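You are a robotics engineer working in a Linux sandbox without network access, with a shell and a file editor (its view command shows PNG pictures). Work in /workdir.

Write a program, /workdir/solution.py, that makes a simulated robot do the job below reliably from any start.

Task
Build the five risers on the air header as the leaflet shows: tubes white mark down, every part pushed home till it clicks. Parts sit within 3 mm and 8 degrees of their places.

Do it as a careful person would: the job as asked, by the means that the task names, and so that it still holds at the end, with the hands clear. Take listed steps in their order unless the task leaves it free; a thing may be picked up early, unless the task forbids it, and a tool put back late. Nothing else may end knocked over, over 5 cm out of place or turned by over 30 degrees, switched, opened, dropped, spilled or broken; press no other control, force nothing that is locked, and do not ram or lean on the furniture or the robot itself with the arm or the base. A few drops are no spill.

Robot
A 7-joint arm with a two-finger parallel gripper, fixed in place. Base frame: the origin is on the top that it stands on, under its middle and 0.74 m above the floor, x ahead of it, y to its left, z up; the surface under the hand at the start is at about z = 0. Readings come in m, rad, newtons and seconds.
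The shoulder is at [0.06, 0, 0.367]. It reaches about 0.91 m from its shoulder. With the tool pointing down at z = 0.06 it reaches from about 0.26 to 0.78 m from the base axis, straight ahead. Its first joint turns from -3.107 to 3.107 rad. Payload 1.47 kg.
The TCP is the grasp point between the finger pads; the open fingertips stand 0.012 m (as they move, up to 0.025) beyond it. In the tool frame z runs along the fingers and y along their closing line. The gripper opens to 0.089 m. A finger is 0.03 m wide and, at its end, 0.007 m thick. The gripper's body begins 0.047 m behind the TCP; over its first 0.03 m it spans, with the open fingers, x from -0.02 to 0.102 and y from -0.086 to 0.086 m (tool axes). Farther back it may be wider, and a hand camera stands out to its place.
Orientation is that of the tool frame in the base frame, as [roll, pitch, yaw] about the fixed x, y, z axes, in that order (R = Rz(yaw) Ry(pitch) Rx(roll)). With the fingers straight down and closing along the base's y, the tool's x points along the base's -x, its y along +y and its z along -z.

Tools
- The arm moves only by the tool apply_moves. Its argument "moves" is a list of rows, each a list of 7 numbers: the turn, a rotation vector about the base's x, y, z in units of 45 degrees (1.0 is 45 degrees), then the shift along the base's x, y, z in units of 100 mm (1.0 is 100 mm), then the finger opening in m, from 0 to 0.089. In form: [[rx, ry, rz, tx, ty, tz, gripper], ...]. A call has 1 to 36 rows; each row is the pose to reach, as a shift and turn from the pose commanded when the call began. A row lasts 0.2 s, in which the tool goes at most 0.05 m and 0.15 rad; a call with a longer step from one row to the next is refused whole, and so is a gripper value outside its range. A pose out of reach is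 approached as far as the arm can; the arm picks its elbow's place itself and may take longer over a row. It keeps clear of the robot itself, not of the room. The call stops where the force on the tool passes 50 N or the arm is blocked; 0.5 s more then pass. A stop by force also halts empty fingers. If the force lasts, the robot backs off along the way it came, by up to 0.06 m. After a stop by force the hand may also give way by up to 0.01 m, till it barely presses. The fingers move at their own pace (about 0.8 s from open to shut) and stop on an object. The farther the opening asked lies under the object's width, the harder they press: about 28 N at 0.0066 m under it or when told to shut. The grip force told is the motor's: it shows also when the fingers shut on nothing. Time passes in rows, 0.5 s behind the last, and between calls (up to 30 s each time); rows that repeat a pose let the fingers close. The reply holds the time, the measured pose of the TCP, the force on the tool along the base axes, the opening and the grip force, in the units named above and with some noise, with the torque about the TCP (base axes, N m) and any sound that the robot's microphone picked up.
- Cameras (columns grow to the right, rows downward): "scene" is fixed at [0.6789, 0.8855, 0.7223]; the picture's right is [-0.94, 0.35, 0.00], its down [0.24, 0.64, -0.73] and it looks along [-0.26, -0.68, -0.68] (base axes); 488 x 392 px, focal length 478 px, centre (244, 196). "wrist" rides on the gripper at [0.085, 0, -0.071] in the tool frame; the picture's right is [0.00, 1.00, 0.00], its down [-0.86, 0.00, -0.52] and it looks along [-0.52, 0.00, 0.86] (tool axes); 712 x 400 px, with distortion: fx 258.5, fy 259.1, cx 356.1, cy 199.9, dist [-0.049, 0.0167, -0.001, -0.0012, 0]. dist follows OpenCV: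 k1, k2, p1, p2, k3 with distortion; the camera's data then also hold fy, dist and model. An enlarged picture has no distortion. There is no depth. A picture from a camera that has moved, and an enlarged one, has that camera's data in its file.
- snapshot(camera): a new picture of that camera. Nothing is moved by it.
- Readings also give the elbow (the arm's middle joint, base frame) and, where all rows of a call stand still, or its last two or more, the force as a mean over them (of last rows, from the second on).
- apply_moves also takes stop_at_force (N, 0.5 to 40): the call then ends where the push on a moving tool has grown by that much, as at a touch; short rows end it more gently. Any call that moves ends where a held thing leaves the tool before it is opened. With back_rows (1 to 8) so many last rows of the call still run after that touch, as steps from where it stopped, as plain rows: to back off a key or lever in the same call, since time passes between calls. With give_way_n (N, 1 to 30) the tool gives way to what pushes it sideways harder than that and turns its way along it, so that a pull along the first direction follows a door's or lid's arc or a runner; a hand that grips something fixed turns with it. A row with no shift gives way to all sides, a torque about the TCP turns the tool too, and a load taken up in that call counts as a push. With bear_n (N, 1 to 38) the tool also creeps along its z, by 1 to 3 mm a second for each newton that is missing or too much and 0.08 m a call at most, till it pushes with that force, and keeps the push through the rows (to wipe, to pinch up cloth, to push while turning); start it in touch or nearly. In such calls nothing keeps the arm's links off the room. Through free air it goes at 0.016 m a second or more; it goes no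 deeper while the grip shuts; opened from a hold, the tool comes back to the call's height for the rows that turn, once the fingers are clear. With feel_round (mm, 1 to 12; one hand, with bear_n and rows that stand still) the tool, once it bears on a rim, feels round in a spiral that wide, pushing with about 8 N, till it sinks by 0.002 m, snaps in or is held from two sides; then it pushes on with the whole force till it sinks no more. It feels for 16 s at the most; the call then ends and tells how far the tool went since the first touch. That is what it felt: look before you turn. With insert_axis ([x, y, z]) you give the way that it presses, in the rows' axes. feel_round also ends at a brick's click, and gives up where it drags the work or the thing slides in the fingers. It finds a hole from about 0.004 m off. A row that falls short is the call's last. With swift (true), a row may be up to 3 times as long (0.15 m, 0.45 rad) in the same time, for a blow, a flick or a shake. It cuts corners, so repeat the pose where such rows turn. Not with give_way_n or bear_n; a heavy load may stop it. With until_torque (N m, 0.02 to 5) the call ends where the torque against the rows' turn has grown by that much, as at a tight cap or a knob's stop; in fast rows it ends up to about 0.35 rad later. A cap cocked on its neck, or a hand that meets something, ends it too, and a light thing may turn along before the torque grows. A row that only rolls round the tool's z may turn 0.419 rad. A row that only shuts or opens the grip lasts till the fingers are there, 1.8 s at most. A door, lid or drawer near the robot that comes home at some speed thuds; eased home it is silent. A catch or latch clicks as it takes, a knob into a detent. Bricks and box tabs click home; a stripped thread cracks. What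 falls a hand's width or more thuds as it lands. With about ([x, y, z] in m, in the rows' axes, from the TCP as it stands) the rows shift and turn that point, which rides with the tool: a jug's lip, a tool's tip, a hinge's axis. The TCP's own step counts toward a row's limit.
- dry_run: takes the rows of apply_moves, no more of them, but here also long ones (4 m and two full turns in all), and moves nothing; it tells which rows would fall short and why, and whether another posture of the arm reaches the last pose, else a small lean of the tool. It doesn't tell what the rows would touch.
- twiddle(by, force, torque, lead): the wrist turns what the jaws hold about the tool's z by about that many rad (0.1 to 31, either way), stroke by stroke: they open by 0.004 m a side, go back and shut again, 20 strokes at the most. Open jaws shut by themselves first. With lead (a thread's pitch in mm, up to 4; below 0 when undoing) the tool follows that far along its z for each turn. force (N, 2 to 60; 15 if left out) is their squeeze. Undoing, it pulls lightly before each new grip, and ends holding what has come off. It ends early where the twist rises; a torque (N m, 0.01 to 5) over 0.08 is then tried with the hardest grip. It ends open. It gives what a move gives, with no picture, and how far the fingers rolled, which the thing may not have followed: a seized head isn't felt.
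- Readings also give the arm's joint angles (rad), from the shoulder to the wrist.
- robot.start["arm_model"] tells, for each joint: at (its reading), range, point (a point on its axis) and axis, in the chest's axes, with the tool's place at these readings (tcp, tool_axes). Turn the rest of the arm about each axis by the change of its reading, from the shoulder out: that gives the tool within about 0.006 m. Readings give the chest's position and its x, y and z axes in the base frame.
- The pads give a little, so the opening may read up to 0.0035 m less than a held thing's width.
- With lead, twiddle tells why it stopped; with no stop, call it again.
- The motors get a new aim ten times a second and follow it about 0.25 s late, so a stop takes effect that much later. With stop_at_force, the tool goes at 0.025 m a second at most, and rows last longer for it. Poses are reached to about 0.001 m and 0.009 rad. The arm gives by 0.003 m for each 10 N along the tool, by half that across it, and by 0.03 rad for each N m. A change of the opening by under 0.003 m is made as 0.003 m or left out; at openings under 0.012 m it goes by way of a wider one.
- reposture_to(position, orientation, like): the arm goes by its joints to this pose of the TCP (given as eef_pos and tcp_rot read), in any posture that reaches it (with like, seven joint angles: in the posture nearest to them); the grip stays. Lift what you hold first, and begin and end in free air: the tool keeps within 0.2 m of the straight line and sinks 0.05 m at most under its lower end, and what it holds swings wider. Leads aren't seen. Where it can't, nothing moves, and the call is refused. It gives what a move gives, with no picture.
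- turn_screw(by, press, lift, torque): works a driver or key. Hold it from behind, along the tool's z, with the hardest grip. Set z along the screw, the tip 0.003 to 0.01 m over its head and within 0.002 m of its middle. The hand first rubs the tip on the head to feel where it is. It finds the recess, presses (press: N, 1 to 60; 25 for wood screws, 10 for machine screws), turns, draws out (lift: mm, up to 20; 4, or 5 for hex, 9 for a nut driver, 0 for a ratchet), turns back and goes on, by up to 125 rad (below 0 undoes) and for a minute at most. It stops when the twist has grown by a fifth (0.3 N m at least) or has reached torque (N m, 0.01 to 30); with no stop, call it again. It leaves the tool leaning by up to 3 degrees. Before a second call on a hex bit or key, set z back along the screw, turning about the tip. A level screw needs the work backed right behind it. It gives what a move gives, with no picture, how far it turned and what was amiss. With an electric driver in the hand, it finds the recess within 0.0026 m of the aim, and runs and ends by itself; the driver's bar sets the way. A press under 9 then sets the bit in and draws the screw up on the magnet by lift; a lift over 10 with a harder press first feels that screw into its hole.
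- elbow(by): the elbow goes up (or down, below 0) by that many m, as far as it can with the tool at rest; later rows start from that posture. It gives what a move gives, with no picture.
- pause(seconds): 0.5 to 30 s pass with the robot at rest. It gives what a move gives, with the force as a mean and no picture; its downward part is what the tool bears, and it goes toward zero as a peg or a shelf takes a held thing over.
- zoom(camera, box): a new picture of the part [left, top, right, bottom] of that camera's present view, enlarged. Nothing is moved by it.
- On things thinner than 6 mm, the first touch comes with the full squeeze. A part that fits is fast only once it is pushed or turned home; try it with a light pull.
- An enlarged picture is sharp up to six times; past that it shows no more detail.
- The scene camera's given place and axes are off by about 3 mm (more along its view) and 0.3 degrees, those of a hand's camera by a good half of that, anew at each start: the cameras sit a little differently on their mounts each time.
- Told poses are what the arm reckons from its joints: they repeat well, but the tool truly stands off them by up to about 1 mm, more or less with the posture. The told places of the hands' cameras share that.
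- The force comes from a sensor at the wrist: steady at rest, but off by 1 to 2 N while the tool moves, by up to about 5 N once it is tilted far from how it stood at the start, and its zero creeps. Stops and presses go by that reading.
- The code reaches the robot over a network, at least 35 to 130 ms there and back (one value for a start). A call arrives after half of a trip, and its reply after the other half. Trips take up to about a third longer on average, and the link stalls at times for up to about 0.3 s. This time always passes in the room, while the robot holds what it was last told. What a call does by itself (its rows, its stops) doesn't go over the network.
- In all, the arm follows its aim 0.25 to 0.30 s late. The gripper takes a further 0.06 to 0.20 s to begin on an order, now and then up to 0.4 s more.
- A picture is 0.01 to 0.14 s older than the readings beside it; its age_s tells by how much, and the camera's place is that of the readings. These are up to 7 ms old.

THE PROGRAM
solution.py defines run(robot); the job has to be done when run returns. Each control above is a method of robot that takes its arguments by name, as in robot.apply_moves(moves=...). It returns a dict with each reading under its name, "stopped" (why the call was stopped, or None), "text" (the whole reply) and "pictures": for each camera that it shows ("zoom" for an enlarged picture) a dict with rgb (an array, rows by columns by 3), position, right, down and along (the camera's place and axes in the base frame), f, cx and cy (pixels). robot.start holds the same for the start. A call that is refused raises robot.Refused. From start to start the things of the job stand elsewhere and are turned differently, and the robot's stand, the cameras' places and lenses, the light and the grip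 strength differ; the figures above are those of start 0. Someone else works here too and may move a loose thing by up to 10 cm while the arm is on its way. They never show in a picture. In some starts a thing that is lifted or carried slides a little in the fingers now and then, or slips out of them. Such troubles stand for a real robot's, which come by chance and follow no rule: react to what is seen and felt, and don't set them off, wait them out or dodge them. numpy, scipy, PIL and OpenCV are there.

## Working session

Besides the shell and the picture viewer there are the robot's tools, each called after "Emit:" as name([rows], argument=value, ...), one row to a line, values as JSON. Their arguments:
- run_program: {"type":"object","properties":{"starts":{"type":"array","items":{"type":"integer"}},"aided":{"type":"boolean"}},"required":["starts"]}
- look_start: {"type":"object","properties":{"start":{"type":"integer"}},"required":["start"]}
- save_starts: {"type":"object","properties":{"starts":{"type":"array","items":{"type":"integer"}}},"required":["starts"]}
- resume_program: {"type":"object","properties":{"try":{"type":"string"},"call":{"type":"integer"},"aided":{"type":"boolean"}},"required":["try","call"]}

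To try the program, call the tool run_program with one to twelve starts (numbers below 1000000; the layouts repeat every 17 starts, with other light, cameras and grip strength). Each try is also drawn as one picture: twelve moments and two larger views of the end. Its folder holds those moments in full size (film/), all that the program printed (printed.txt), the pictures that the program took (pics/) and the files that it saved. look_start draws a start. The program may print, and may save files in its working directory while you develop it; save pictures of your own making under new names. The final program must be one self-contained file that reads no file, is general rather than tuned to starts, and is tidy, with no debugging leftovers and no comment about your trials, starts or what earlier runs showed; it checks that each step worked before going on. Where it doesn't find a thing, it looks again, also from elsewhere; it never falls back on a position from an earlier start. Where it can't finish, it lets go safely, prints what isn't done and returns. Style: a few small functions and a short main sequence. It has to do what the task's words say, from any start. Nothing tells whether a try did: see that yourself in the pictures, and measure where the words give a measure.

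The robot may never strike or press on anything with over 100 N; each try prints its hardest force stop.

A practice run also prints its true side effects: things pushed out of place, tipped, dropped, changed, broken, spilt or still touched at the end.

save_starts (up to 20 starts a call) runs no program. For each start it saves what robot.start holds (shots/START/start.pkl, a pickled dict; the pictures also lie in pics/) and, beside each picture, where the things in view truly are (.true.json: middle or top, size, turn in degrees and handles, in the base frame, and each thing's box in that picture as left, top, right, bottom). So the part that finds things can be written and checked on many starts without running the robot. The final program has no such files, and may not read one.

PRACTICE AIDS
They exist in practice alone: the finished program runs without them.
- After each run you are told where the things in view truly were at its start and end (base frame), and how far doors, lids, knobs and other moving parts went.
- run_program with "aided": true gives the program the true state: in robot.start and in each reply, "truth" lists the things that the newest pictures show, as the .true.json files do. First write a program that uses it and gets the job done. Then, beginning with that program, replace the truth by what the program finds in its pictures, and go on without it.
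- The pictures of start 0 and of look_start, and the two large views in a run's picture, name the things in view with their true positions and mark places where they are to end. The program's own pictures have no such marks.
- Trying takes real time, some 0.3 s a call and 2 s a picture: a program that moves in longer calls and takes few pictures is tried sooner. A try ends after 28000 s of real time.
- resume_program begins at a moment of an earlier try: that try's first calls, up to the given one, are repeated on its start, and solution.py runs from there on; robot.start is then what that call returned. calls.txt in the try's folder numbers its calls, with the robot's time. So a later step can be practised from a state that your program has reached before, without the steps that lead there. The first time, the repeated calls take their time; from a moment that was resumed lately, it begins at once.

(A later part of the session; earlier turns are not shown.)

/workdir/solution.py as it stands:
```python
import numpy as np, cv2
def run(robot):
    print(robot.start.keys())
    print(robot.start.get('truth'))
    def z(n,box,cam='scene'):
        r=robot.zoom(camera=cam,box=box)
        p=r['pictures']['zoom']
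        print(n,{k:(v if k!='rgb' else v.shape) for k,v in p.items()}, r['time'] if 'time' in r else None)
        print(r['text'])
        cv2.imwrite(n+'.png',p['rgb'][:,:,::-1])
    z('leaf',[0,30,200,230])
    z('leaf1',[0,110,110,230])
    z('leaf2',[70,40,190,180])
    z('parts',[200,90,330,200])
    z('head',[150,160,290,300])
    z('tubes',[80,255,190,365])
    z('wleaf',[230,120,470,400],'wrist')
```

View /workdir/tmp/a.png

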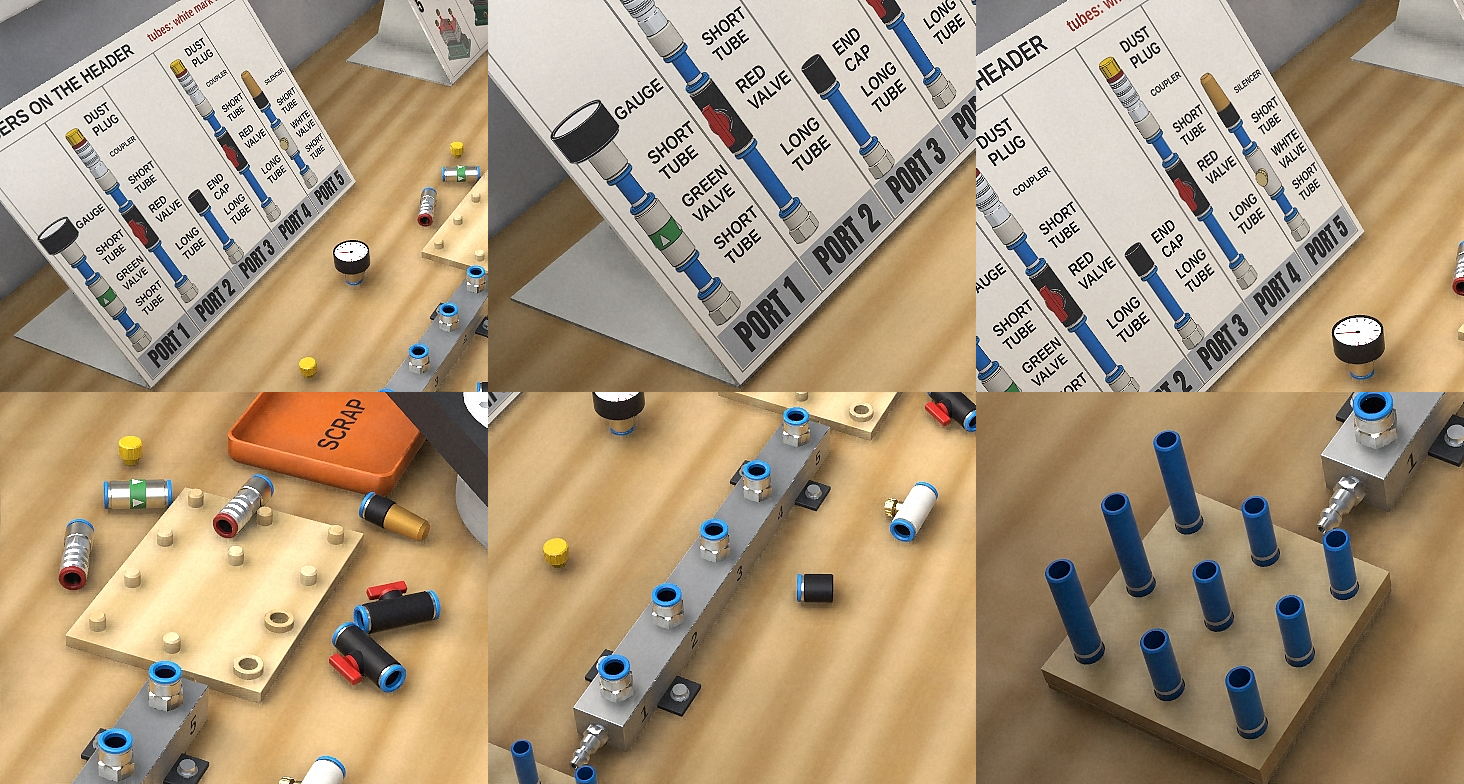

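View /workdir/runs/003_start0/film.png

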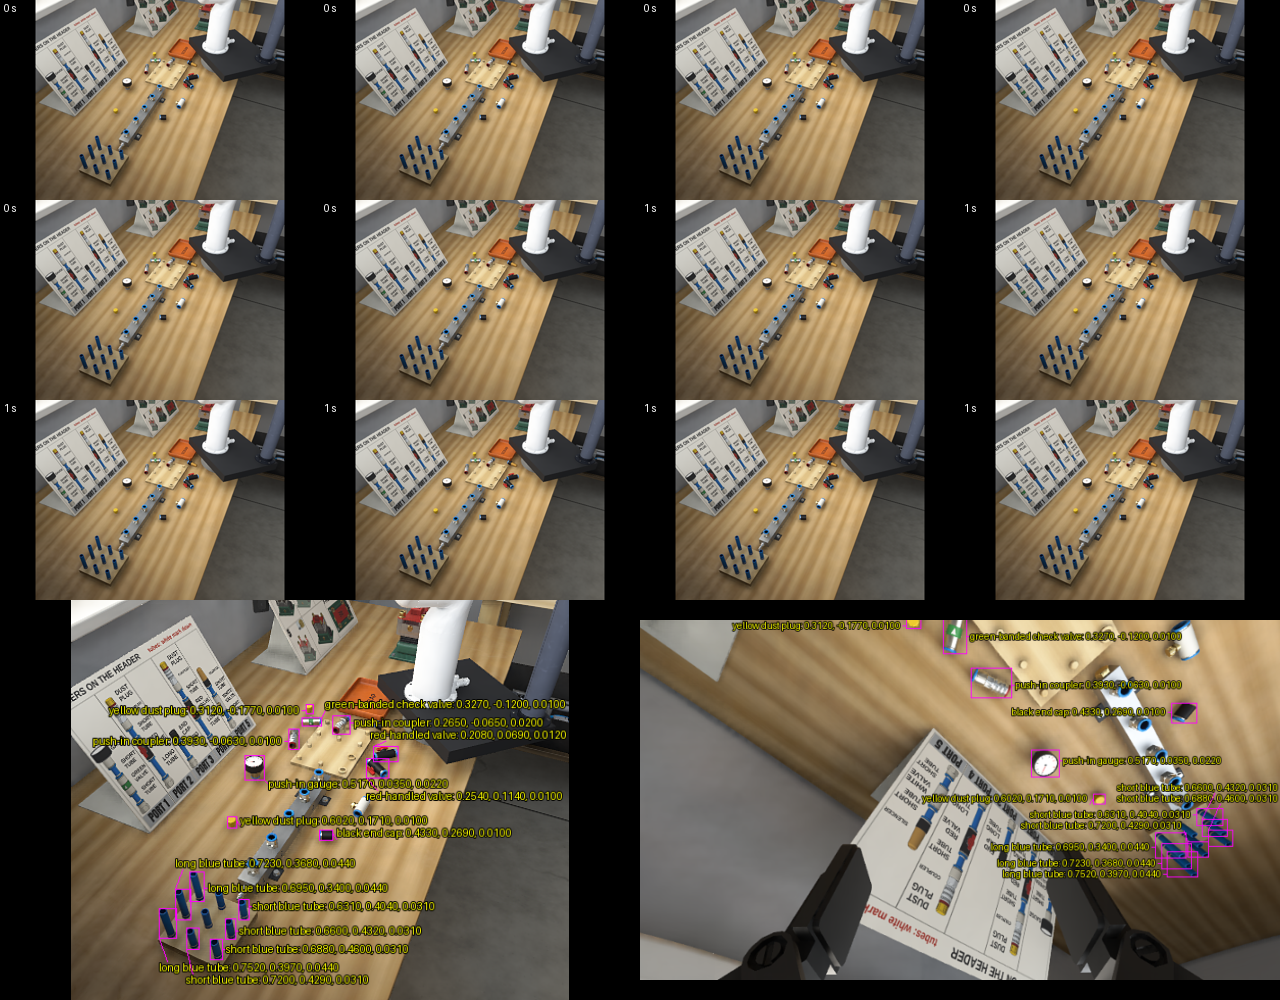

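```bash
cd /workdir; cat > tmp/t.py <<'E'
import pickle,numpy as np,cv2,json
np.set_printoptions(precision=3,suppress=True,linewidth=200)
for i in range(17):
    T=json.load(open(f'shots/{i}/pics/000_scene.true.json'))['things']
    L=[t for t in T if t['name'].startswith('long')]
    yaw=np.radians(L[0]['yaw']); c=np.mean([t['centre'] for t in L],0)[:2]
    R=np.array([[np.cos(yaw),np.sin(yaw)],[-np.sin(yaw),np.cos(yaw)]])
    print(i,'n',len(T),'yaw',L[0]['yaw'],'longs',len(L),c,'base in rack frame',R@(-c))
    if i<3:
      for t in T:
        print('   ',t['name'],R@(np.array(t['centre'][:2])-c),t['centre'][2],t['size'],(t['yaw']-L[0]['yaw']+180)%360-180,t['tilt'],t['foot_top_z'], [k for k in t if k not in('name','centre','size','yaw','tilt','foot_top_z','box')])
    else:
      print('    ',[(t['name'].split()[-1][:4]+t['name'][0],tuple((R@(np.array(t['centre'][:2])-c)*1000).round().astype(int).tolist()),int(t['centre'][2]*1000),t['tilt']) for t in T if 'tube' not in t['name']])
E
python3 tmp/t.py; python3 -c "import torch" ; pip list 2>/dev/null; free -g; which gcc g++
```

```text
0 n 16 yaw -135.0 longs 3 [0.723 0.368] base in rack frame [ 0.772 -0.251]
    short blue tube [-0.04 -0.09] 0.031 [0.013, 0.013, 0.052] 0.0 0 [0.005, 0.057] []
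    green-banded check valve [0.626 0.065] 0.01 [0.021, 0.02, 0.05] 28.0 90 [0.0, 0.02] []
    short blue tube [-0.   -0.09] 0.031 [0.013, 0.013, 0.052] 0.0 0 [0.005, 0.057] []
    push-in gauge [0.382 0.09 ] 0.022 [0.042, 0.042, 0.044] -103.0 0 [0.0, 0.044] []
    long blue tube [-0.041  0.   ] 0.044 [0.013, 0.013, 0.078] 0.0 0 [0.005, 0.083] []
    red-handled valve [ 0.576 -0.153] 0.012 [0.021, 0.033, 0.056] -137.0 90 [-0.003, 0.027] []
    short blue tube [ 0.04  -0.091] 0.031 [0.013, 0.013, 0.052] 0.0 0 [0.005, 0.057] []
    push-in coupler [0.539 0.071] 0.01 [0.021, 0.02, 0.06] -68.0 90 [0.0, 0.02] []
    yellow dust plug [0.225 0.054] 0.01 [0.018, 0.018, 0.019] -117.0 0 [0.0, 0.019] []
    long blue tube [0. 0.] 0.044 [0.013, 0.013, 0.078] 0.0 0 [0.005, 0.083] []
    black end cap [ 0.276 -0.135] 0.01 [0.021, 0.02, 0.026] 24.0 90 [0.0, 0.02] []
    long blue tube [ 0.04 -0.  ] 0.044 [0.013, 0.013, 0.078] 0.0 0 [0.005, 0.083] []
    red-handled valve [ 0.512 -0.152] 0.01 [0.021, 0.033, 0.056] 146.0 90 [-0.003, 0.022] []
    short blue tube [-0.041 -0.045] 0.031 [0.013, 0.013, 0.052] 0.0 0 [0.005, 0.057] []
    push-in coupler [ 0.631 -0.018] 0.02 [0.021, 0.02, 0.06] -94.0 90 [0.01, 0.03] []
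    yellow dust plug [0.676 0.095] 0.01 [0.018, 0.018, 0.019] -109.0 0 [0.0, 0.019] []
1 n 16 yaw -180.0 longs 3 [ 0.772 -0.251] base in rack frame [ 0.772 -0.251]
    short blue tube [-0.04 -0.09] 0.031 [0.013, 0.013, 0.052] 0.0 0 [0.005, 0.057] []
    green-banded check valve [ 0.334 -0.143] 0.01 [0.021, 0.02, 0.05] -164.0 90 [0.0, 0.02] []
    short blue tube [-0.   -0.09] 0.031 [0.013, 0.013, 0.052] 0.0 0 [0.005, 0.057] []
    push-in gauge [ 0.487 -0.025] 0.032 [0.042, 0.042, 0.044] 24.0 0 [0.01, 0.054] []
    long blue tube [-0.04  0.  ] 0.044 [0.013, 0.013, 0.078] 0.0 0 [0.005, 0.083] []
    red-handled valve [0.246 0.022] 0.012 [0.021, 0.033, 0.056] 145.0 90 [-0.003, 0.027] []
    short blue tube [ 0.04 -0.09] 0.031 [0.013, 0.013, 0.052] 0.0 0 [0.005, 0.057] []
    push-in coupler [ 0.377 -0.141] 0.01 [0.021, 0.02, 0.06] -29.0 90 [0.0, 0.02] []
    yellow dust plug [ 0.569 -0.009] 0.02 [0.018, 0.018, 0.019] -160.0 0 [0.01, 0.029] []
    long blue tube [-0.  0.] 0.044 [0.013, 0.013, 0.078] 0.0 0 [0.005, 0.083] []
    black end cap [ 0.628 -0.13 ] 0.01 [0.021, 0.02, 0.026] -98.0 90 [-0.003, 0.023] []
    long blue tube [ 0.04 -0.  ] 0.044 [0.013, 0.013, 0.078] 0.0 0 [0.005, 0.083] []
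    red-handled valve [0.371 0.101] 0.01 [0.021, 0.033, 0.056] -152.0 90 [-0.003, 0.022] []
    short blue tube [-0.04  -0.045] 0.031 [0.013, 0.013, 0.052] 0.0 0 [0.005, 0.057] []
    push-in coupler [ 0.491 -0.163] 0.01 [0.021, 0.02, 0.06] -86.0 90 [0.0, 0.02] []
    yellow dust plug [0.43  0.088] 0.01 [0.018, 0.018, 0.019] -89.0 0 [0.0, 0.019] []
2 n 16 yaw -135.0 longs 3 [0.653 0.298] base in rack frame [ 0.672 -0.251]
    short blue tube [-0.04  -0.091] 0.031 [0.013, 0.013, 0.052] 0.0 0 [0.005, 0.057] []
    green-banded check valve [ 0.255 -0.103] 0.01 [0.021, 0.02, 0.05] -110.0 90 [0.0, 0.02] []
    short blue tube [ 0.   -0.09] 0.031 [0.013, 0.013, 0.052] 0.0 0 [0.005, 0.057] []
    push-in gauge [0.648 0.011] 0.032 [0.042, 0.042, 0.044] -63.0 0 [0.01, 0.054] []
    long blue tube [-0.04  0.  ] 0.044 [0.013, 0.013, 0.078] 0.0 0 [0.005, 0.083] []
    red-handled valve [0.171 0.052] 0.012 [0.021, 0.033, 0.056] -128.0 90 [-0.003, 0.027] []
    short blue tube [ 0.04 -0.09] 0.031 [0.013, 0.013, 0.052] 0.0 0 [0.005, 0.057] []
    push-in coupler [0.63  0.118] 0.01 [0.021, 0.02, 0.06] 96.0 90 [0.0, 0.02] []
    yellow dust plug [ 0.601 -0.062] 0.02 [0.018, 0.018, 0.019] 67.0 0 [0.01, 0.029] []
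    long blue tube [-0.  0.] 0.044 [0.013, 0.013, 0.078] 0.0 0 [0.005, 0.083] []
    black end cap [ 0.28  -0.023] 0.01 [0.021, 0.02, 0.026] -148.0 90 [0.0, 0.02] []
    long blue tube [ 0.041 -0.   ] 0.044 [0.013, 0.013, 0.078] 0.0 0 [0.005, 0.083] []
    red-handled valve [0.572 0.057] 0.013 [0.021, 0.033, 0.056] 7.0 79 [-0.007, 0.034] []
    short blue tube [-0.04  -0.045] 0.031 [0.013, 0.013, 0.052] 0.0 0 [0.005, 0.057] []
    push-in coupler [ 0.352 -0.175] 0.01 [0.021, 0.02, 0.06] 172.0 90 [0.0, 0.02] []
    yellow dust plug [0.277 0.051] 0.01 [0.018, 0.018, 0.019] 139.0 0 [0.0, 0.019] []
3 n 16 yaw 0.0 longs 3 [0.228 0.251] base in rack frame [-0.228 -0.251]
     [('valvg', (237, 119), 10, 90), ('gaugp', (468, -52), 32, 0), ('valvr', (367, 98), 10, 90), ('coupp', (522, 85), 10, 91), ('plugy', (338, -19), 9, 90), ('capb', (288, -151), 10, 90), ('valvr', (650, -156), 10, 90), ('coupp', (401, -187), 10, 90), ('plugy', (281, -206), 10, 0)]
4 n 16 yaw 0.0 longs 3 [ 0.178 -0.199] base in rack frame [-0.178  0.199]
     [('valvg', (383, 87), 10, 90), ('gaugp', (341, -8), 18, 66), ('valvr', (144, 102), 12, 90), ('coupp', (470, 66), 10, 90), ('plugy', (598, -202), 10, 0), ('capb', (510, -39), 20, 90), ('valvr', (670, -44), 12, 90), ('coupp', (314, 41), 10, 90), ('plugy', (299, -227), 10, 0)]
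5 n 16 yaw -135.0 longs 3 [0.653 0.298] base in rack frame [ 0.672 -0.251]
     [('valvg', (398, -127), 10, 90), ('gaugp', (480, -192), 22, 180), ('valvr', (203, -158), 12, 90), ('coupp', (717, 64), 10, 90), ('plugy', (425, -231), 10, 0), ('capb', (321, -117), 10, 90), ('valvr', (574, 70), 12, 90), ('coupp', (293, 54), 10, 90), ('plugy', (545, -31), 20, 0)]
6 n 16 yaw -45.0 longs 3 [ 0.091 -0.231] base in rack frame [-0.228  0.099]
     [('valvg', (250, -126), 10, 90), ('gaugp', (278, -237), 22, 0), ('valvr', (186, -118), 10, 90), ('coupp', (579, -166), 10, 90), ('plugy', (533, -123), 9, 90), ('capb', (515, -154), 10, 90), ('valvr', (370, 38), 12, 90), ('coupp', (428, 45), 10, 91), ('plugy', (454, 150), 10, 0)]
7 n 16 yaw 0.0 longs 3 [ 0.228 -0.149] base in rack frame [-0.228  0.149]
     [('valvg', (198, -116), 10, 90), ('gaugp', (433, -186), 22, 0), ('valvr', (569, -68), 20, 90), ('coupp', (459, 69), 10, 90), ('plugy', (563, 87), 10, 0), ('capb', (471, 108), 10, 90), ('valvr', (418, 109), 10, 90), ('coupp', (358, -187), 10, 90), ('plugy', (299, -5), 10, 0)]
8 n 16 yaw -180.0 longs 3 [ 0.772 -0.251] base in rack frame [ 0.772 -0.251]
     [('valvg', (388, -184), 10, 90), ('gaugp', (489, 118), 22, 0), ('valvr', (338, -124), 10, 90), ('coupp', (475, -172), 10, 90), ('plugy', (406, 145), 10, 0), ('capb', (325, -182), 10, 90), ('valvr', (662, 104), 12, 90), ('coupp', (601, -177), 10, 90), ('plugy', (468, -262), 10, 0)]
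9 n 16 yaw -135.0 longs 3 [0.723 0.368] base in rack frame [ 0.772 -0.251]
     [('valvg', (420, -183), 10, 90), ('gaugp', (394, 46), 22, 0), ('valvr', (304, -187), 10, 90), ('coupp', (200, 11), 10, 90), ('plugy', (545, -93), 20, 0), ('capb', (515, -27), 20, 90), ('valvr', (607, 79), 12, 90), ('coupp', (595, -180), 10, 90), ('plugy', (498, -282), 10, 0)]
10 n 16 yaw -45.0 longs 3 [0.339 0.016] base in rack frame [-0.228 -0.251]
     [('valvg', (221, -11), 10, 90), ('gaugp', (204, -163), 22, 0), ('valvr', (512, -32), 20, 90), ('coupp', (425, -165), 10, 90), ('plugy', (550, -224), 10, 0), ('capb', (623, -59), 20, 90), ('valvr', (596, 6), 21, 90), ('coupp', (593, -178), 10, 90), ('plugy', (447, 48), 10, 0)]
11 n 16 yaw 0.0 longs 3 [ 0.178 -0.149] base in rack frame [-0.178  0.149]
     [('valvg', (225, 47), 10, 90), ('gaugp', (521, 145), 22, 0), ('valvr', (443, 79), 10, 90), ('coupp', (660, 110), 10, 90), ('plugy', (603, 4), 20, 0), ('capb', (444, -136), 10, 90), ('valvr', (434, -3), 10, 90), ('coupp', (529, -41), 20, 90), ('plugy', (627, -158), 10, 0)]
12 n 16 yaw -135.0 longs 3 [0.723 0.368] base in rack frame [ 0.772 -0.251]
     [('valvg', (465, -176), 10, 90), ('gaugp', (580, 98), 22, 0), ('valvr', (235, -163), 10, 90), ('coupp', (594, -85), 20, 90), ('plugy', (674, 149), 10, 0), ('capb', (660, -146), 10, 90), ('valvr', (410, -18), 11, 85), ('coupp', (674, 94), 10, 90), ('plugy', (403, 214), 10, 0)]
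13 n 16 yaw -135.0 longs 3 [0.723 0.368] base in rack frame [ 0.772 -0.251]
     [('valvg', (269, 51), 10, 90), ('gaugp', (298, -151), 22, 0), ('valvr', (662, -87), 15, 102), ('coupp', (386, 54), 10, 90), ('plugy', (523, -139), 10, 180), ('capb', (607, -140), 10, 90), ('valvr', (672, -18), 10, 90), ('coupp', (416, -25), 10, 90), ('plugy', (212, 6), 10, 0)]
14 n 16 yaw -180.0 longs 3 [ 0.772 -0.251] base in rack frame [ 0.772 -0.251]
     [('valvg', (647, -40), 20, 90), ('gaugp', (544, 151), 22, 0), ('valvr', (472, -141), 12, 90), ('coupp', (328, -134), 10, 90), ('plugy', (422, -150), 10, 0), ('capb', (518, -1), 20, 90), ('valvr', (679, 63), 10, 90), ('coupp', (336, -15), 12, 94), ('plugy', (247, -145), 10, 0)]
15 n 16 yaw 0.0 longs 3 [ 0.228 -0.149] base in rack frame [-0.228  0.149]
     [('valvg', (250, 84), 10, 90), ('gaugp', (462, 132), 22, 0), ('valvr', (555, -50), 20, 90), ('coupp', (551, 108), 10, 90), ('plugy', (420, -204), 10, 0), ('capb', (635, 90), 10, 90), ('valvr', (497, -48), 20, 90), ('coupp', (575, -176), 10, 90), ('plugy', (256, -136), 10, 0)]
16 n 16 yaw -135.0 longs 3 [0.723 0.368] base in rack frame [ 0.772 -0.251]
     [('valvg', (369, 52), 10, 90), ('gaugp', (539, -32), 32, 0), ('valvr', (612, -146), 10, 90), ('coupp', (227, 40), 10, 90), ('plugy', (289, -223), 10, 0), ('capb', (487, 98), 10, 90), ('valvr', (620, -16), 21, 90), ('coupp', (425, 71), 10, 90), ('plugy', (313, -157), 10, 0)]
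               total        used        free      shared  buff/cache   available
Mem:               3           0           3           0           0           3
Swap:              0           0           0Traceback (most recent call last):
  File "<string>", line 1, in <module>
    import torch
ModuleNotFoundError: No module named 'torch'
which: no gcc in (/usr/local/sbin:/usr/local/bin:/usr/sbin:/usr/bin:/sbin:/bin)
which: no g++ in (/usr/local/sbin:/usr/local/bin:/usr/sbin:/usr/bin:/sbin:/bin)
```

```bash
mkdir -p /workdir/dev; cd /workdir; cat > dev/base0.py <<'E'
import time, pickle
import numpy as np, cv2
from scipy.spatial.transform import Rotation as Rot
np.set_printoptions(precision=4,suppress=True,linewidth=200)
A=np.array
def unit(v): v=A(v,float); return v/np.linalg.norm(v)
CAM_P=A([0.085,0,-0.071]); CAM_R=A([[0,1,0],[-0.8557,0,-0.5175],[-0.5175,0,0.8557]]).T
class Arm:
    def __init__(s,robot):
        s.r=robot; s.take(robot.start); s.cp,s.cR=s.p.copy(),s.R.copy(); s.g=min(0.089,robot.start['opening']); s.log=[]
    def take(s,r):
        s.last=r; s.p=A(r['eef_pos']); s.R=Rot.from_euler('xyz',r['tcp_rot']).as_matrix(); s.q=A(r['joint angles']); return r
    def rows(s,p,R,g,step=0.045,turn=0.14,n=None):
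        d=p-s.cp; w=Rot.from_matrix(R@s.cR.T).as_rotvec()
        n=n or int(max(1,np.ceil(np.linalg.norm(d)/step),np.ceil(np.linalg.norm(w)/turn)))
        return [[*(w*k/n/(np.pi/4)),*(d*k/n*10),g] for k in range(1,n+1)]
    def move(s,p,R=None,g=None,step=0.045,hold=0,n=None,say=False,**kw):
        R=s.cR if R is None else R; s.g=s.g if g is None else g; p=A(p,float)
        rows=s.rows(p,R,s.g,step,n=n); rows+=[rows[-1]]*hold
        t=time.time()
        r=s.take(s.r.apply_moves(moves=[[float(x) for x in w] for w in rows],**kw))
        if r['stopped'] or kw: s.cp,s.cR=s.p.copy(),s.R.copy()
        else: s.cp,s.cR=p,R
        print('move n=%d real %.1f t=%.1f err'%(len(rows),time.time()-t,r['time']),(s.p-p)*1000,np.degrees(Rot.from_matrix(s.R@R.T).as_rotvec()).round(2),'F',r['contact_force'],'open',r['opening'],r['grip_force'],r['stopped'])
        if say: print(r['text'], r.keys(), list(r.get('pictures',{})))
        return r
    def cam_pose(s,target,d,dist,xhint):
        d=unit(d); dn=unit(-A(xhint,float)+np.dot(xhint,d)*d); rt=np.cross(dn,d)
        R=np.c_[rt,dn,d]@CAM_R.T
        return A(target)-d*dist-R@CAM_P,R
    def zoom(s,name,k,cam='wrist',at=None):
        W,H=(712,400) if cam=='wrist' else (488,392)
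        u,v=at if at is not None else (W/2,H/2)
        t=time.time()
        r=s.r.zoom(camera=cam,box=[u-W/2/k,v-H/2/k,u+W/2/k,v+H/2/k]); p=r['pictures']['zoom']
        cv2.imwrite(name+'.png',p['rgb'][:,:,::-1]); pickle.dump(dict(p,tcp=s.p,R=s.R,truth=r.get('truth')),open(name+'.pkl','wb'))
        print('zoom',name,'real %.1f'%(time.time()-t),p['f'])
        return p
E
cat dev/base0.py > solution.py; cat >> solution.py <<'E'
def run(robot):
    a=Arm(robot)
    T=dict(green=[.327,-.12,.01],coup=[.393,-.063,.01],gauge=[.517,.035,.022],plug=[.602,.171,.01],cap=[.433,.269,.01],red1=[.254,.114,.01],red2=[.208,.069,.01],white=[.325,.20,.01],sil=[.165,-.02,.01],board=[.31,0,.01],port5=[.41,.11,.05],port3=[.50,.21,.05],port1=[.59,.31,.05],rack=[.69,.40,.05])
    first=True
    for n,t in T.items():
        p,R=a.cam_pose(t,[0,0,-1],0.25,[-1,0,0])
        a.move(p,R,say=first); first=False
        print(a.q)
        a.zoom('top_'+n,6 if n not in('board','rack','sil','white','port5','port3','port1') else 3)
    r=robot.dry_run(moves=[[0,0,0,3,0,0,0.08]]); print(r)
    r=robot.snapshot(camera='wrist'); print(r.keys(),r['text'])
E
```

```text
(no output)
```

Emit:
run_program(starts=[0])

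```text
start 0: the program ran to its end; ended at 22 s after 30 calls; force stops 0; side effects: none; picture: runs/004_start0/film.png
truly, at the start (base frame, m): short blue tube middle [0.688, 0.46, 0.031], turned -135.0 degrees; green-banded check valve middle [0.327, -0.12, 0.01], turned -107.0 degrees; short blue tube middle [0.66, 0.432, 0.031], turned -135.0 degrees; push-in gauge middle [0.517, 0.035, 0.022], turned 122.0 degrees; long blue tube middle [0.752, 0.397, 0.044], turned -135.0 degrees; red-handled valve middle [0.208, 0.069, 0.012], turned 88.0 degrees; short blue tube middle [0.631, 0.404, 0.031], turned -135.0 degrees; push-in coupler middle [0.393, -0.063, 0.01], turned 157.0 degrees; yellow dust plug middle [0.602, 0.171, 0.01], turned 108.0 degrees; long blue tube middle [0.723, 0.368, 0.044], turned -135.0 degrees; black end cap middle [0.433, 0.269, 0.01], turned -111.0 degrees; long blue tube middle [0.695, 0.34, 0.044], turned -135.0 degrees; red-handled valve middle [0.254, 0.114, 0.01], turned 11.0 degrees; short blue tube middle [0.72, 0.429, 0.031], turned -135.0 degrees; push-in coupler middle [0.265, -0.065, 0.02], turned 131.0 degrees; yellow dust plug middle [0.312, -0.177, 0.01], turned 116.0 degrees
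truly, at the end (base frame, m): short blue tube middle [0.688, 0.46, 0.031], turned -135.0 degrees; green-banded check valve middle [0.327, -0.12, 0.01], turned -107.0 degrees; short blue tube middle [0.66, 0.432, 0.031], turned -135.0 degrees; push-in gauge middle [0.517, 0.035, 0.022], turned 122.0 degrees; long blue tube middle [0.752, 0.397, 0.044], turned -135.0 degrees; red-handled valve middle [0.208, 0.069, 0.012], turned 88.0 degrees; short blue tube middle [0.631, 0.404, 0.031], turned -135.0 degrees; push-in coupler middle [0.393, -0.063, 0.01], turned 157.0 degrees; yellow dust plug middle [0.602, 0.171, 0.01], turned 108.0 degrees; long blue tube middle [0.723, 0.368, 0.044], turned -135.0 degrees; black end cap middle [0.433, 0.269, 0.01], turned -111.0 degrees; long blue tube middle [0.695, 0.34, 0.044], turned -135.0 degrees; red-handled valve middle [0.254, 0.114, 0.01], turned 11.0 degrees; short blue tube middle [0.72, 0.429, 0.031], turned -135.0 degrees; push-in coupler middle [0.265, -0.065, 0.02], turned 131.0 degrees; yellow dust plug middle [0.312, -0.177, 0.01], turned 116.0 degrees
open 0.0888 0.1 None
[-2.608 -1.489  1.625  0.609  1.431  2.147  3.053]
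zoom top_plug real 0.4 1539.9
move n=5 real 0.6 t=7.7 err [-15.292  -23.2      2.6422] [ 0.08 -0.28  0.04] F [0.0, 0.3, 0.2] open 0.0888 0.0 None
[-1.765 -1.508  1.525  1.623  1.358  2.135  2.847]
zoom top_cap real 0.6 1539.9
move n=6 real 0.6 t=9.6 err [-15.592  -23.2      1.8422] [ 0.27 -0.17  0.04] F [-0.2, 0.2, 0.3] open 0.0888 0.0 None
[-1.335 -1.621  1.47   2.484  1.147  2.082  2.344]
zoom top_red1 real 0.4 1539.9
move n=2 real 0.4 t=10.8 err [-14.892  -23.7      1.8422] [ 0.18 -0.11  0.1 ] F [-0.4, 0.0, 0.2] open 0.0888 0.0 None
[-1.276 -1.644  1.473  2.665  1.091  2.042  2.215]
zoom top_red2 real 0.4 1539.9
move n=4 real 0.5 t=12.3 err [-14.392  -23.1      2.1422] [0.03 0.12 0.07] F [-0.4, -0.1, 0.0] open 0.0888 0.0 None
[-1.457 -1.578  1.477  2.138  1.25   2.135  2.594]
zoom top_white real 0.4 761.7
move n=7 real 1.1 t=15.3 err [-15.692  -23.       2.0422] [ 0.27 -0.11  0.04] F [-0.5, -0.2, 0.0] open 0.0888 0.0 None
[-1.269 -0.888  1.304  2.904  0.675  1.321  2.344]
zoom top_sil real 0.5 761.7
move n=4 real 0.5 t=16.8 err [-14.292  -23.1      1.9422] [0.08 0.12 0.16] F [-0.3, 0.4, 0.2] open 0.0888 0.0 None
[-1.78  -0.784  1.702  2.41   0.648  1.353  2.489]
zoom top_board real 0.4 761.7
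move n=4 real 0.5 t=18.2 err [-14.392  -22.8      2.0422] [-0.03  0.    0.11] F [-0.1, 0.4, 0.1] open 0.0888 0.0 None
[-1.874 -0.836  1.838  1.965  0.698  1.616  2.745]
zoom top_port5 real 0.4 761.7
move n=3 real 0.5 t=19.7 err [-14.692  -23.1      2.0422] [0.08 0.   0.16] F [-0.2, 0.2, 0.1] open 0.0888 0.1 None
[-2.138 -0.998  2.054  1.419  0.81   1.799  2.981]
zoom top_port3 real 0.3 761.7
move n=3 real 0.5 t=21.0 err [-57.992  -69.7      1.9422] [-0.08 -0.05  0.14] F [-0.2, 0.4, 0.2] open 0.0888 0.1 None
[-2.276 -1.52   1.382  0.925  1.602  2.293  3.063]
zoom top_port1 real 0.4 761.7
move n=3 real 0.3 t=22.0 err [-157.592  -158.5       2.0422] [-0.02 -0.05  0.62] F [-0.2, -0.2, 0.1] open 0.0888 0.2 None
[-2.281 -1.518  1.384  0.913  1.602  2.292  3.063]
zoom top_rack real 0.3 761.7
{'stopped': None, 'text': 'would fall short: row 1 (row 1: joint 7 at its end (1 is at the shoulder); short by 0.299 m and 0.0 rad; no clear posture reaches the last pose from here)', 'would fall short': 'row 1 (row 1: joint 7 at its end (1 is at the shoulder); short by 0.299 m and 0.0 rad; no clear posture reaches the last pose from here)', 'pictures': {}}
dict_keys(['stopped', 'text', 'taken', 'pictures']) taken
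```

```bash
cd /workdir/runs/004_start0; head -32 printed.txt | cut -c1-260; ls pics | head -20; python3 -c "
import cv2,numpy as np
a=[cv2.resize(cv2.imread('top_'+n+'.png'),(712,400)) for n in ['green','coup','gauge','white','sil','board','port5','port3']]
cv2.imwrite('/workdir/tmp/a.png',np.vstack([np.hstack(a[i:i+2]) for i in range(0,8,2)]))"
```

```text
move n=5 real 0.7 t=1.6 err [-0.092   0.7    -0.6578] [ 0.32  0.   -0.1 ] F [-0.7, -0.1, 0.0] open 0.0888 0.1 None
time: 1.6
eef_pos: [0.3629, -0.1193, 0.1546]
tcp_rot: [3.135, -0.544, -3.14]
contact_force: [-0.7, -0.1, 0.0]
torque: [0.03, -0.09, 0.0]
opening: 0.0888
grip_force: 0.1
joint angles: [-2.126, -1.004, 1.745, 2.232, 0.712, 1.414, 2.217]
elbow: [0.2371, 0.1869, 0.5172]
joints allow a turn about the tool's z of: [1.047, -5.934]
chest position: [0.0, -0.0001, 0.3668]
chest axes: [[1.0, 0.0, 0.0], [0.0, 1.0, 0.0], [0.0, 0.0, 1.0]] dict_keys(['stopped', 'text', 'time', 'eef_pos', 'tcp_rot', 'contact_force', 'torque', 'opening', 'grip_force', 'joint angles', 'elbow', "joints allow a turn about the tool's z of", 'chest positio
[-2.126 -1.004  1.745  2.232  0.712  1.414  2.217]
zoom top_green real 0.5 1539.9
move n=2 real 0.4 t=2.7 err [-0.092   0.6    -0.2578] [-0.08 -0.05  0.14] F [-0.2, 0.1, -0.2] open 0.0888 0.3 None
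[-2.143 -1.031  1.819  2.014  0.747  1.529  2.381]
zoom top_coup real 0.4 1539.9
move n=4 real 0.6 t=4.2 err [ 0.008  -0.5     0.4422] [-0.08 -0.05  0.07] F [-0.5, -0.1, -0.3] open 0.0888 0.0 None
[-2.353 -1.14   1.958  1.41   0.822  1.784  2.684]
zoom top_gauge real 0.4 1539.9
move n=4 real 0.7 t=6.0 err [-15.292  -23.1      1.6422] [-0.18 -0.17  0.02] F [-0.6, -0.3, 0.4] open 0.0888 0.1 None
[-2.608 -1.489  1.625  0.609  1.431  2.147  3.053]
zoom top_plug real 0.4 1539.9
move n=5 real 0.6 t=7.7 err [-15.292  -23.2      2.6422] [ 0.08 -0.28  0.04] F [0.0, 0.3, 0.2] open 0.0888 0.0 None
[-1.765 -1.508  1.525  1.623  1.358  2.135  2.847]
zoom top_cap real 0.6 1539.9
move n=6 real 0.6 t=9.6 err [-15.592  -23.2      1.8422] [ 0.27 -0.17  0.04] F [-0.2, 0.2, 0.3] open 0.0888 0.0 None
[-1.335 -1.621  1.47   2.484  1.147  2.082  2.344]
zoom top_red1 real 0.4 1539.9
move n=2 real 0.4 t=10.8 err [-14.892  -23.7      1.8422] [ 0.18 -0.11  0.1 ] F [-0.4, 0.0, 0.2] open 0.0888 0.0 None
[-1.276 -1.644  1.473  2.665  1.091  2.042  2.215]
000_scene.json
000_scene.png
000_wrist.json
000_wrist.png
002_zoom.json
002_zoom.png
004_zoom.json
004_zoom.png
006_zoom.json
006_zoom.png
009_zoom.json
009_zoom.png
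011_zoom.json
011_zoom.png
013_zoom.json
013_zoom.png
015_zoom.json
015_zoom.png
018_zoom.json
018_zoom.png
```

View /workdir/tmp/a.png

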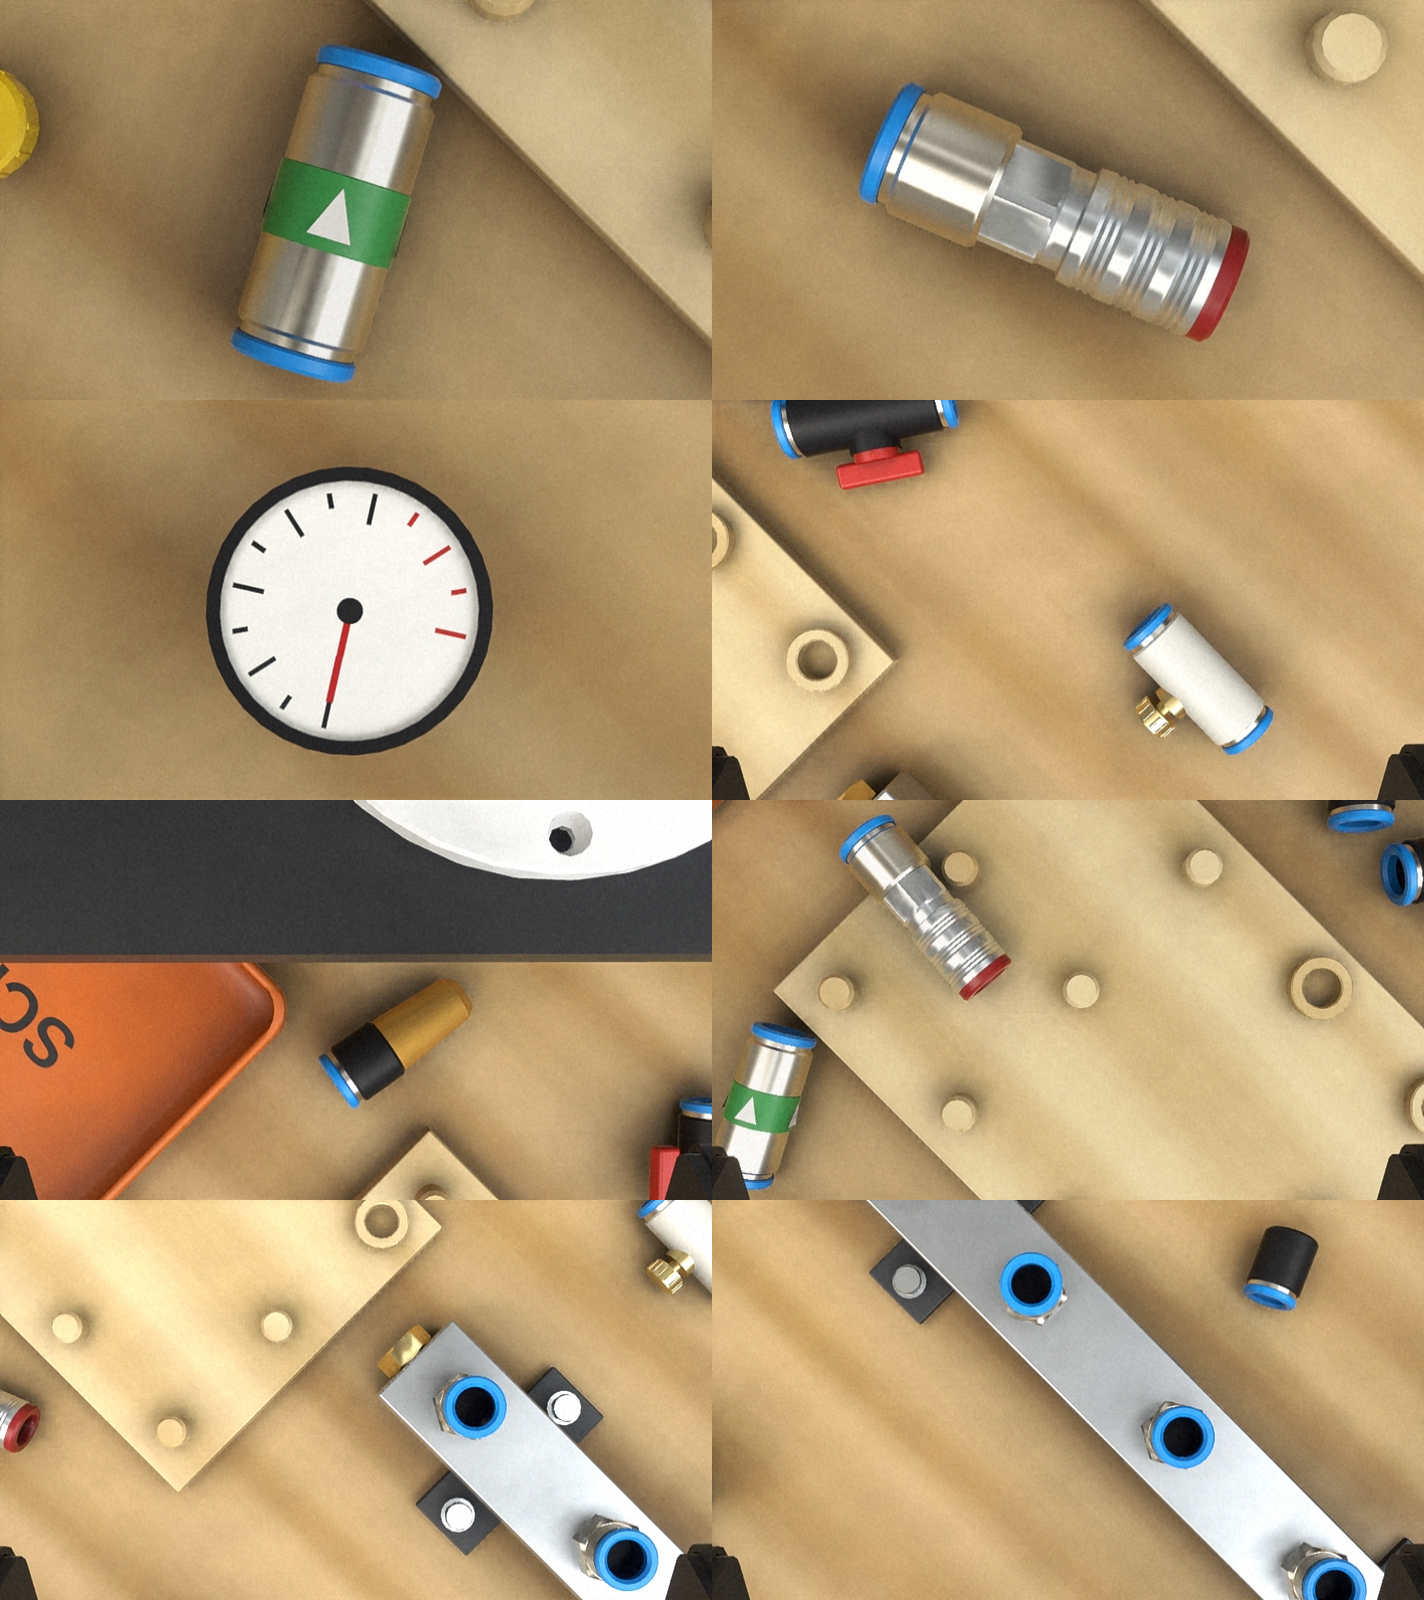

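```bash
cd /workdir; cat > dev/kin0.py <<'E'
def rodr(axis,ang):
    K=np.cross(np.eye(3),axis); ang=np.asarray(ang)[...,None,None]
    return np.eye(3)+np.sin(ang)*K+(1-np.cos(ang))*(K@K)
class Kin:
    def __init__(s,start):
        m=start['arm_model']; C=A(start['chest axes']).T; o=A(start['chest position'])
        s.q0=A(m['at']); s.lo,s.hi=A(m['range']).T
        s.pt=A(m['point'])@C.T+o; s.ax=A(m['axis'])@C.T; s.ax/=np.linalg.norm(s.ax,axis=1)[:,None]
        s.p0=C@A(m['tcp'])+o; s.R0=Rot.from_matrix(C@A(m['tool_axes']).T).as_matrix()
    def fk(s,q):
        q=np.atleast_2d(q); n=len(q); R=np.tile(np.eye(3),(n,1,1)); t=np.zeros((n,3)); P=[];X=[]
        for j in range(7):
            p=R@s.pt[j]+t; P.append(p); X.append(R@s.ax[j])
            R=R@rodr(s.ax[j],q[:,j]-s.q0[j]); t=p-R@s.pt[j]
        return R@s.p0+t,R@s.R0,np.stack(P,1),np.stack(X,1)
    def ik(s,p,R,q=None,iters=60):
        p=np.atleast_2d(p);R=R.reshape(-1,3,3)
        if q is None:
            w=p-0.25*R[:,:,2]; az=np.arctan2(w[:,1],w[:,0]-0.06)
            q=np.tile(A([0,0.2,0,1.3,0,1.1,0.]),(len(p),1)); q[:,0]=az
            R0=s.fk(q)[1]; D=np.swapaxes(R0,1,2)@R; q[:,6]=np.arctan2(D[:,1,0]-D[:,0,1],D[:,0,0]+D[:,1,1])
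        q=np.atleast_2d(q).copy()
        for it in range(iters):
            a,B,P,X=s.fk(q); e=np.c_[p-a,0.3*Rot.from_matrix(R@np.swapaxes(B,1,2)).as_rotvec()]
            J=np.concatenate([np.cross(X,a[:,None]-P),0.3*X],2)
            Ji=J@np.linalg.inv(np.swapaxes(J,1,2)@J+1e-4*np.eye(6))
            z=np.zeros_like(q); z[:,2]=-0.3*q[:,2]*(it<iters-10)
            d=(Ji@(e-(z[:,None]@J)[:,0])[...,None])[...,0]+z
            q=np.clip(q+d/np.maximum(1,np.abs(d).max(1)/0.4)[:,None],s.lo+.03,s.hi-.03)
        return q,np.linalg.norm(e,axis=1)
def goto(a,K,p,R,say=False):
    q,e=K.ik(A(p,float),R); t=time.time()
    r=a.take(a.r.reposture_to(position=[float(x) for x in p],orientation=Rot.from_matrix(R).as_euler('xyz').tolist(),like=q[0].tolist()))
    a.cp,a.cR=A(p,float),R
    print('goto real %.1f t=%.1f ikerr %.4f'%(time.time()-t,r['time'],e[0]),'err',(a.p-p)*1000,np.degrees(Rot.from_matrix(a.R@R.T).as_rotvec()).round(2),'dq',(a.q-q[0]).round(2),r['stopped'])
    if say: print(r['text'])
def down(yaw): return Rot.from_euler('z',yaw).as_matrix()@np.diag([1.,-1,-1])
E
cat dev/base0.py dev/kin0.py > tmp/k.py; cat >> tmp/k.py <<'E'
K=Kin(pickle.load(open('shots/0/start.pkl','rb')))
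p,R,P,X=K.fk(np.zeros(7)); print(p,R,P,X)
print(K.fk([-2.126, -1.004, 1.745, 2.232, 0.712, 1.414, 2.217])[0],[0.3629, -0.1193, 0.1546])
for r in [.2,.25,.3,.5,.7,.78,.82,.85]:
    print(r,K.ik(A([r,0,.03]),down(0)))
E
python3 tmp/k.py
cat dev/base0.py dev/kin0.py > solution.py; cat >> solution.py <<'E'
def run(robot):
    a=Arm(robot);K=Kin(robot.start)
    a.move(a.p+[0,0.15,0.08]); 
    goto(a,K,[.45,.2,.3],down(0.4),True)
    print(a.q,K.fk(a.q)[0]-a.p)
    for d in ([0,0,-.1],[.1,0,0],[0,.1,0],[-.1,-.1,0],[0,0,.1]):
        a.move(a.cp+d); print(a.q,K.fk(a.q)[0]-a.p)
    a.move(a.cp,hold=10); print(a.q)
    goto(a,K,[.45,.2,.3],down(0.4))
    # gripper pictures
    sc=robot.start['pictures']['scene']
    def px(p): d=A(p)-sc['position']; z=d@sc['along']; return sc['cx']+sc['f']*(d@sc['right'])/z,sc['cy']+sc['f']*(d@sc['down'])/z
    P0=A([.50,.30,.16]); al=unit(P0-sc['position']); rt=unit(np.cross(al,[0,0,1])); dn=np.cross(al,rt)
    for nm,R in (('side',np.c_[rt,np.cross(dn,rt),dn]),('front',np.c_[al,np.cross(dn,al),dn])):
        goto(a,K,P0,R)
        for g in ((.089,.03) if nm=='side' else (.089,.05,.03,.012,0)):
            a.move(a.cp,g=g,hold=4)
            a.zoom(f'g_{nm}_{int(g*1000)}',3,'scene',px(P0-dn*.06))
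            if g==.03: a.zoom(f'g_{nm}_all',1.3,'scene',(244,151))
    a.move(a.cp,g=.03,hold=4); a.zoom('w_30',1)
    for k,(P,yaw) in enumerate([([.5,.21,.05],.3),([.5,.21,.05],.3+np.pi/2),([.5,.21,.05],.3-np.pi/2),([.5,.21,.05],.3+np.pi*.8)]):
        R=down(yaw); p=A(P)-R@(CAM_P+CAM_R[:,2]*.25)
        goto(a,K,p+[0,0,.05],R); a.move(p); a.zoom(f'hdr{k}',1.6)
E
```

```text
[[-0.041  -0.0002  1.2492]] [[[-1.     -0.0001  0.0001]
  [ 0.0001 -1.     -0.0001]
  [ 0.0001 -0.0001  1.    ]]] [[[ 0.06   -0.0001  0.3668]
  [ 0.06   -0.0001  0.3668]
  [ 0.06   -0.0001  0.6598]
  [ 0.1125 -0.0002  0.6599]
  [ 0.035  -0.0002  1.0024]
  [ 0.035  -0.0002  1.0024]
  [-0.041  -0.0002  1.0994]]] [[[ 0.      0.      1.    ]
  [ 0.0001  1.      0.    ]
  [-0.0001 -0.0001  1.    ]
  [ 0.0001  1.      0.0001]
  [ 0.     -0.0001  1.    ]
  [ 0.0001  1.      0.0001]
  [ 0.0001 -0.0001  1.    ]]]
[[ 0.3633 -0.1194  0.1549]] [0.3629, -0.1193, 0.1546]
0.2 (array([[ 0.0011,  0.3758, -0.    ,  3.1291, -0.    , -0.4893,  0.0009]]), array([0.0829]))
0.25 (array([[ 0.0008,  0.3334,  0.    ,  3.1204,  0.    , -0.3124,  0.0006]]), array([0.]))
0.3 (array([[ 0.0007,  0.3276, -0.0001,  2.9794, -0.0001, -0.1655,  0.0005]]), array([0.]))
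0.5 (array([[ 0.0004,  0.5595,  0.    ,  2.3187, -0.0001,  0.2632,  0.0003]]), array([0.]))
0.7 (array([[ 0.0003,  1.0109,  0.    ,  1.3924, -0.    ,  0.7381,  0.0002]]), array([0.]))
0.78 (array([[ 0.0003,  1.5329,  0.0001,  0.3996, -0.0001,  1.2067,  0.0002]]), array([0.0011]))
0.82 (array([[ 0.0002,  1.3887,  0.0003,  0.6555, -0.0003,  1.0817,  0.0002]]), array([0.0398]))
0.85 (array([[ 0.0002,  1.4471,  0.0003,  0.5381, -0.0004,  1.1335,  0.0002]]), array([0.0707]))
```

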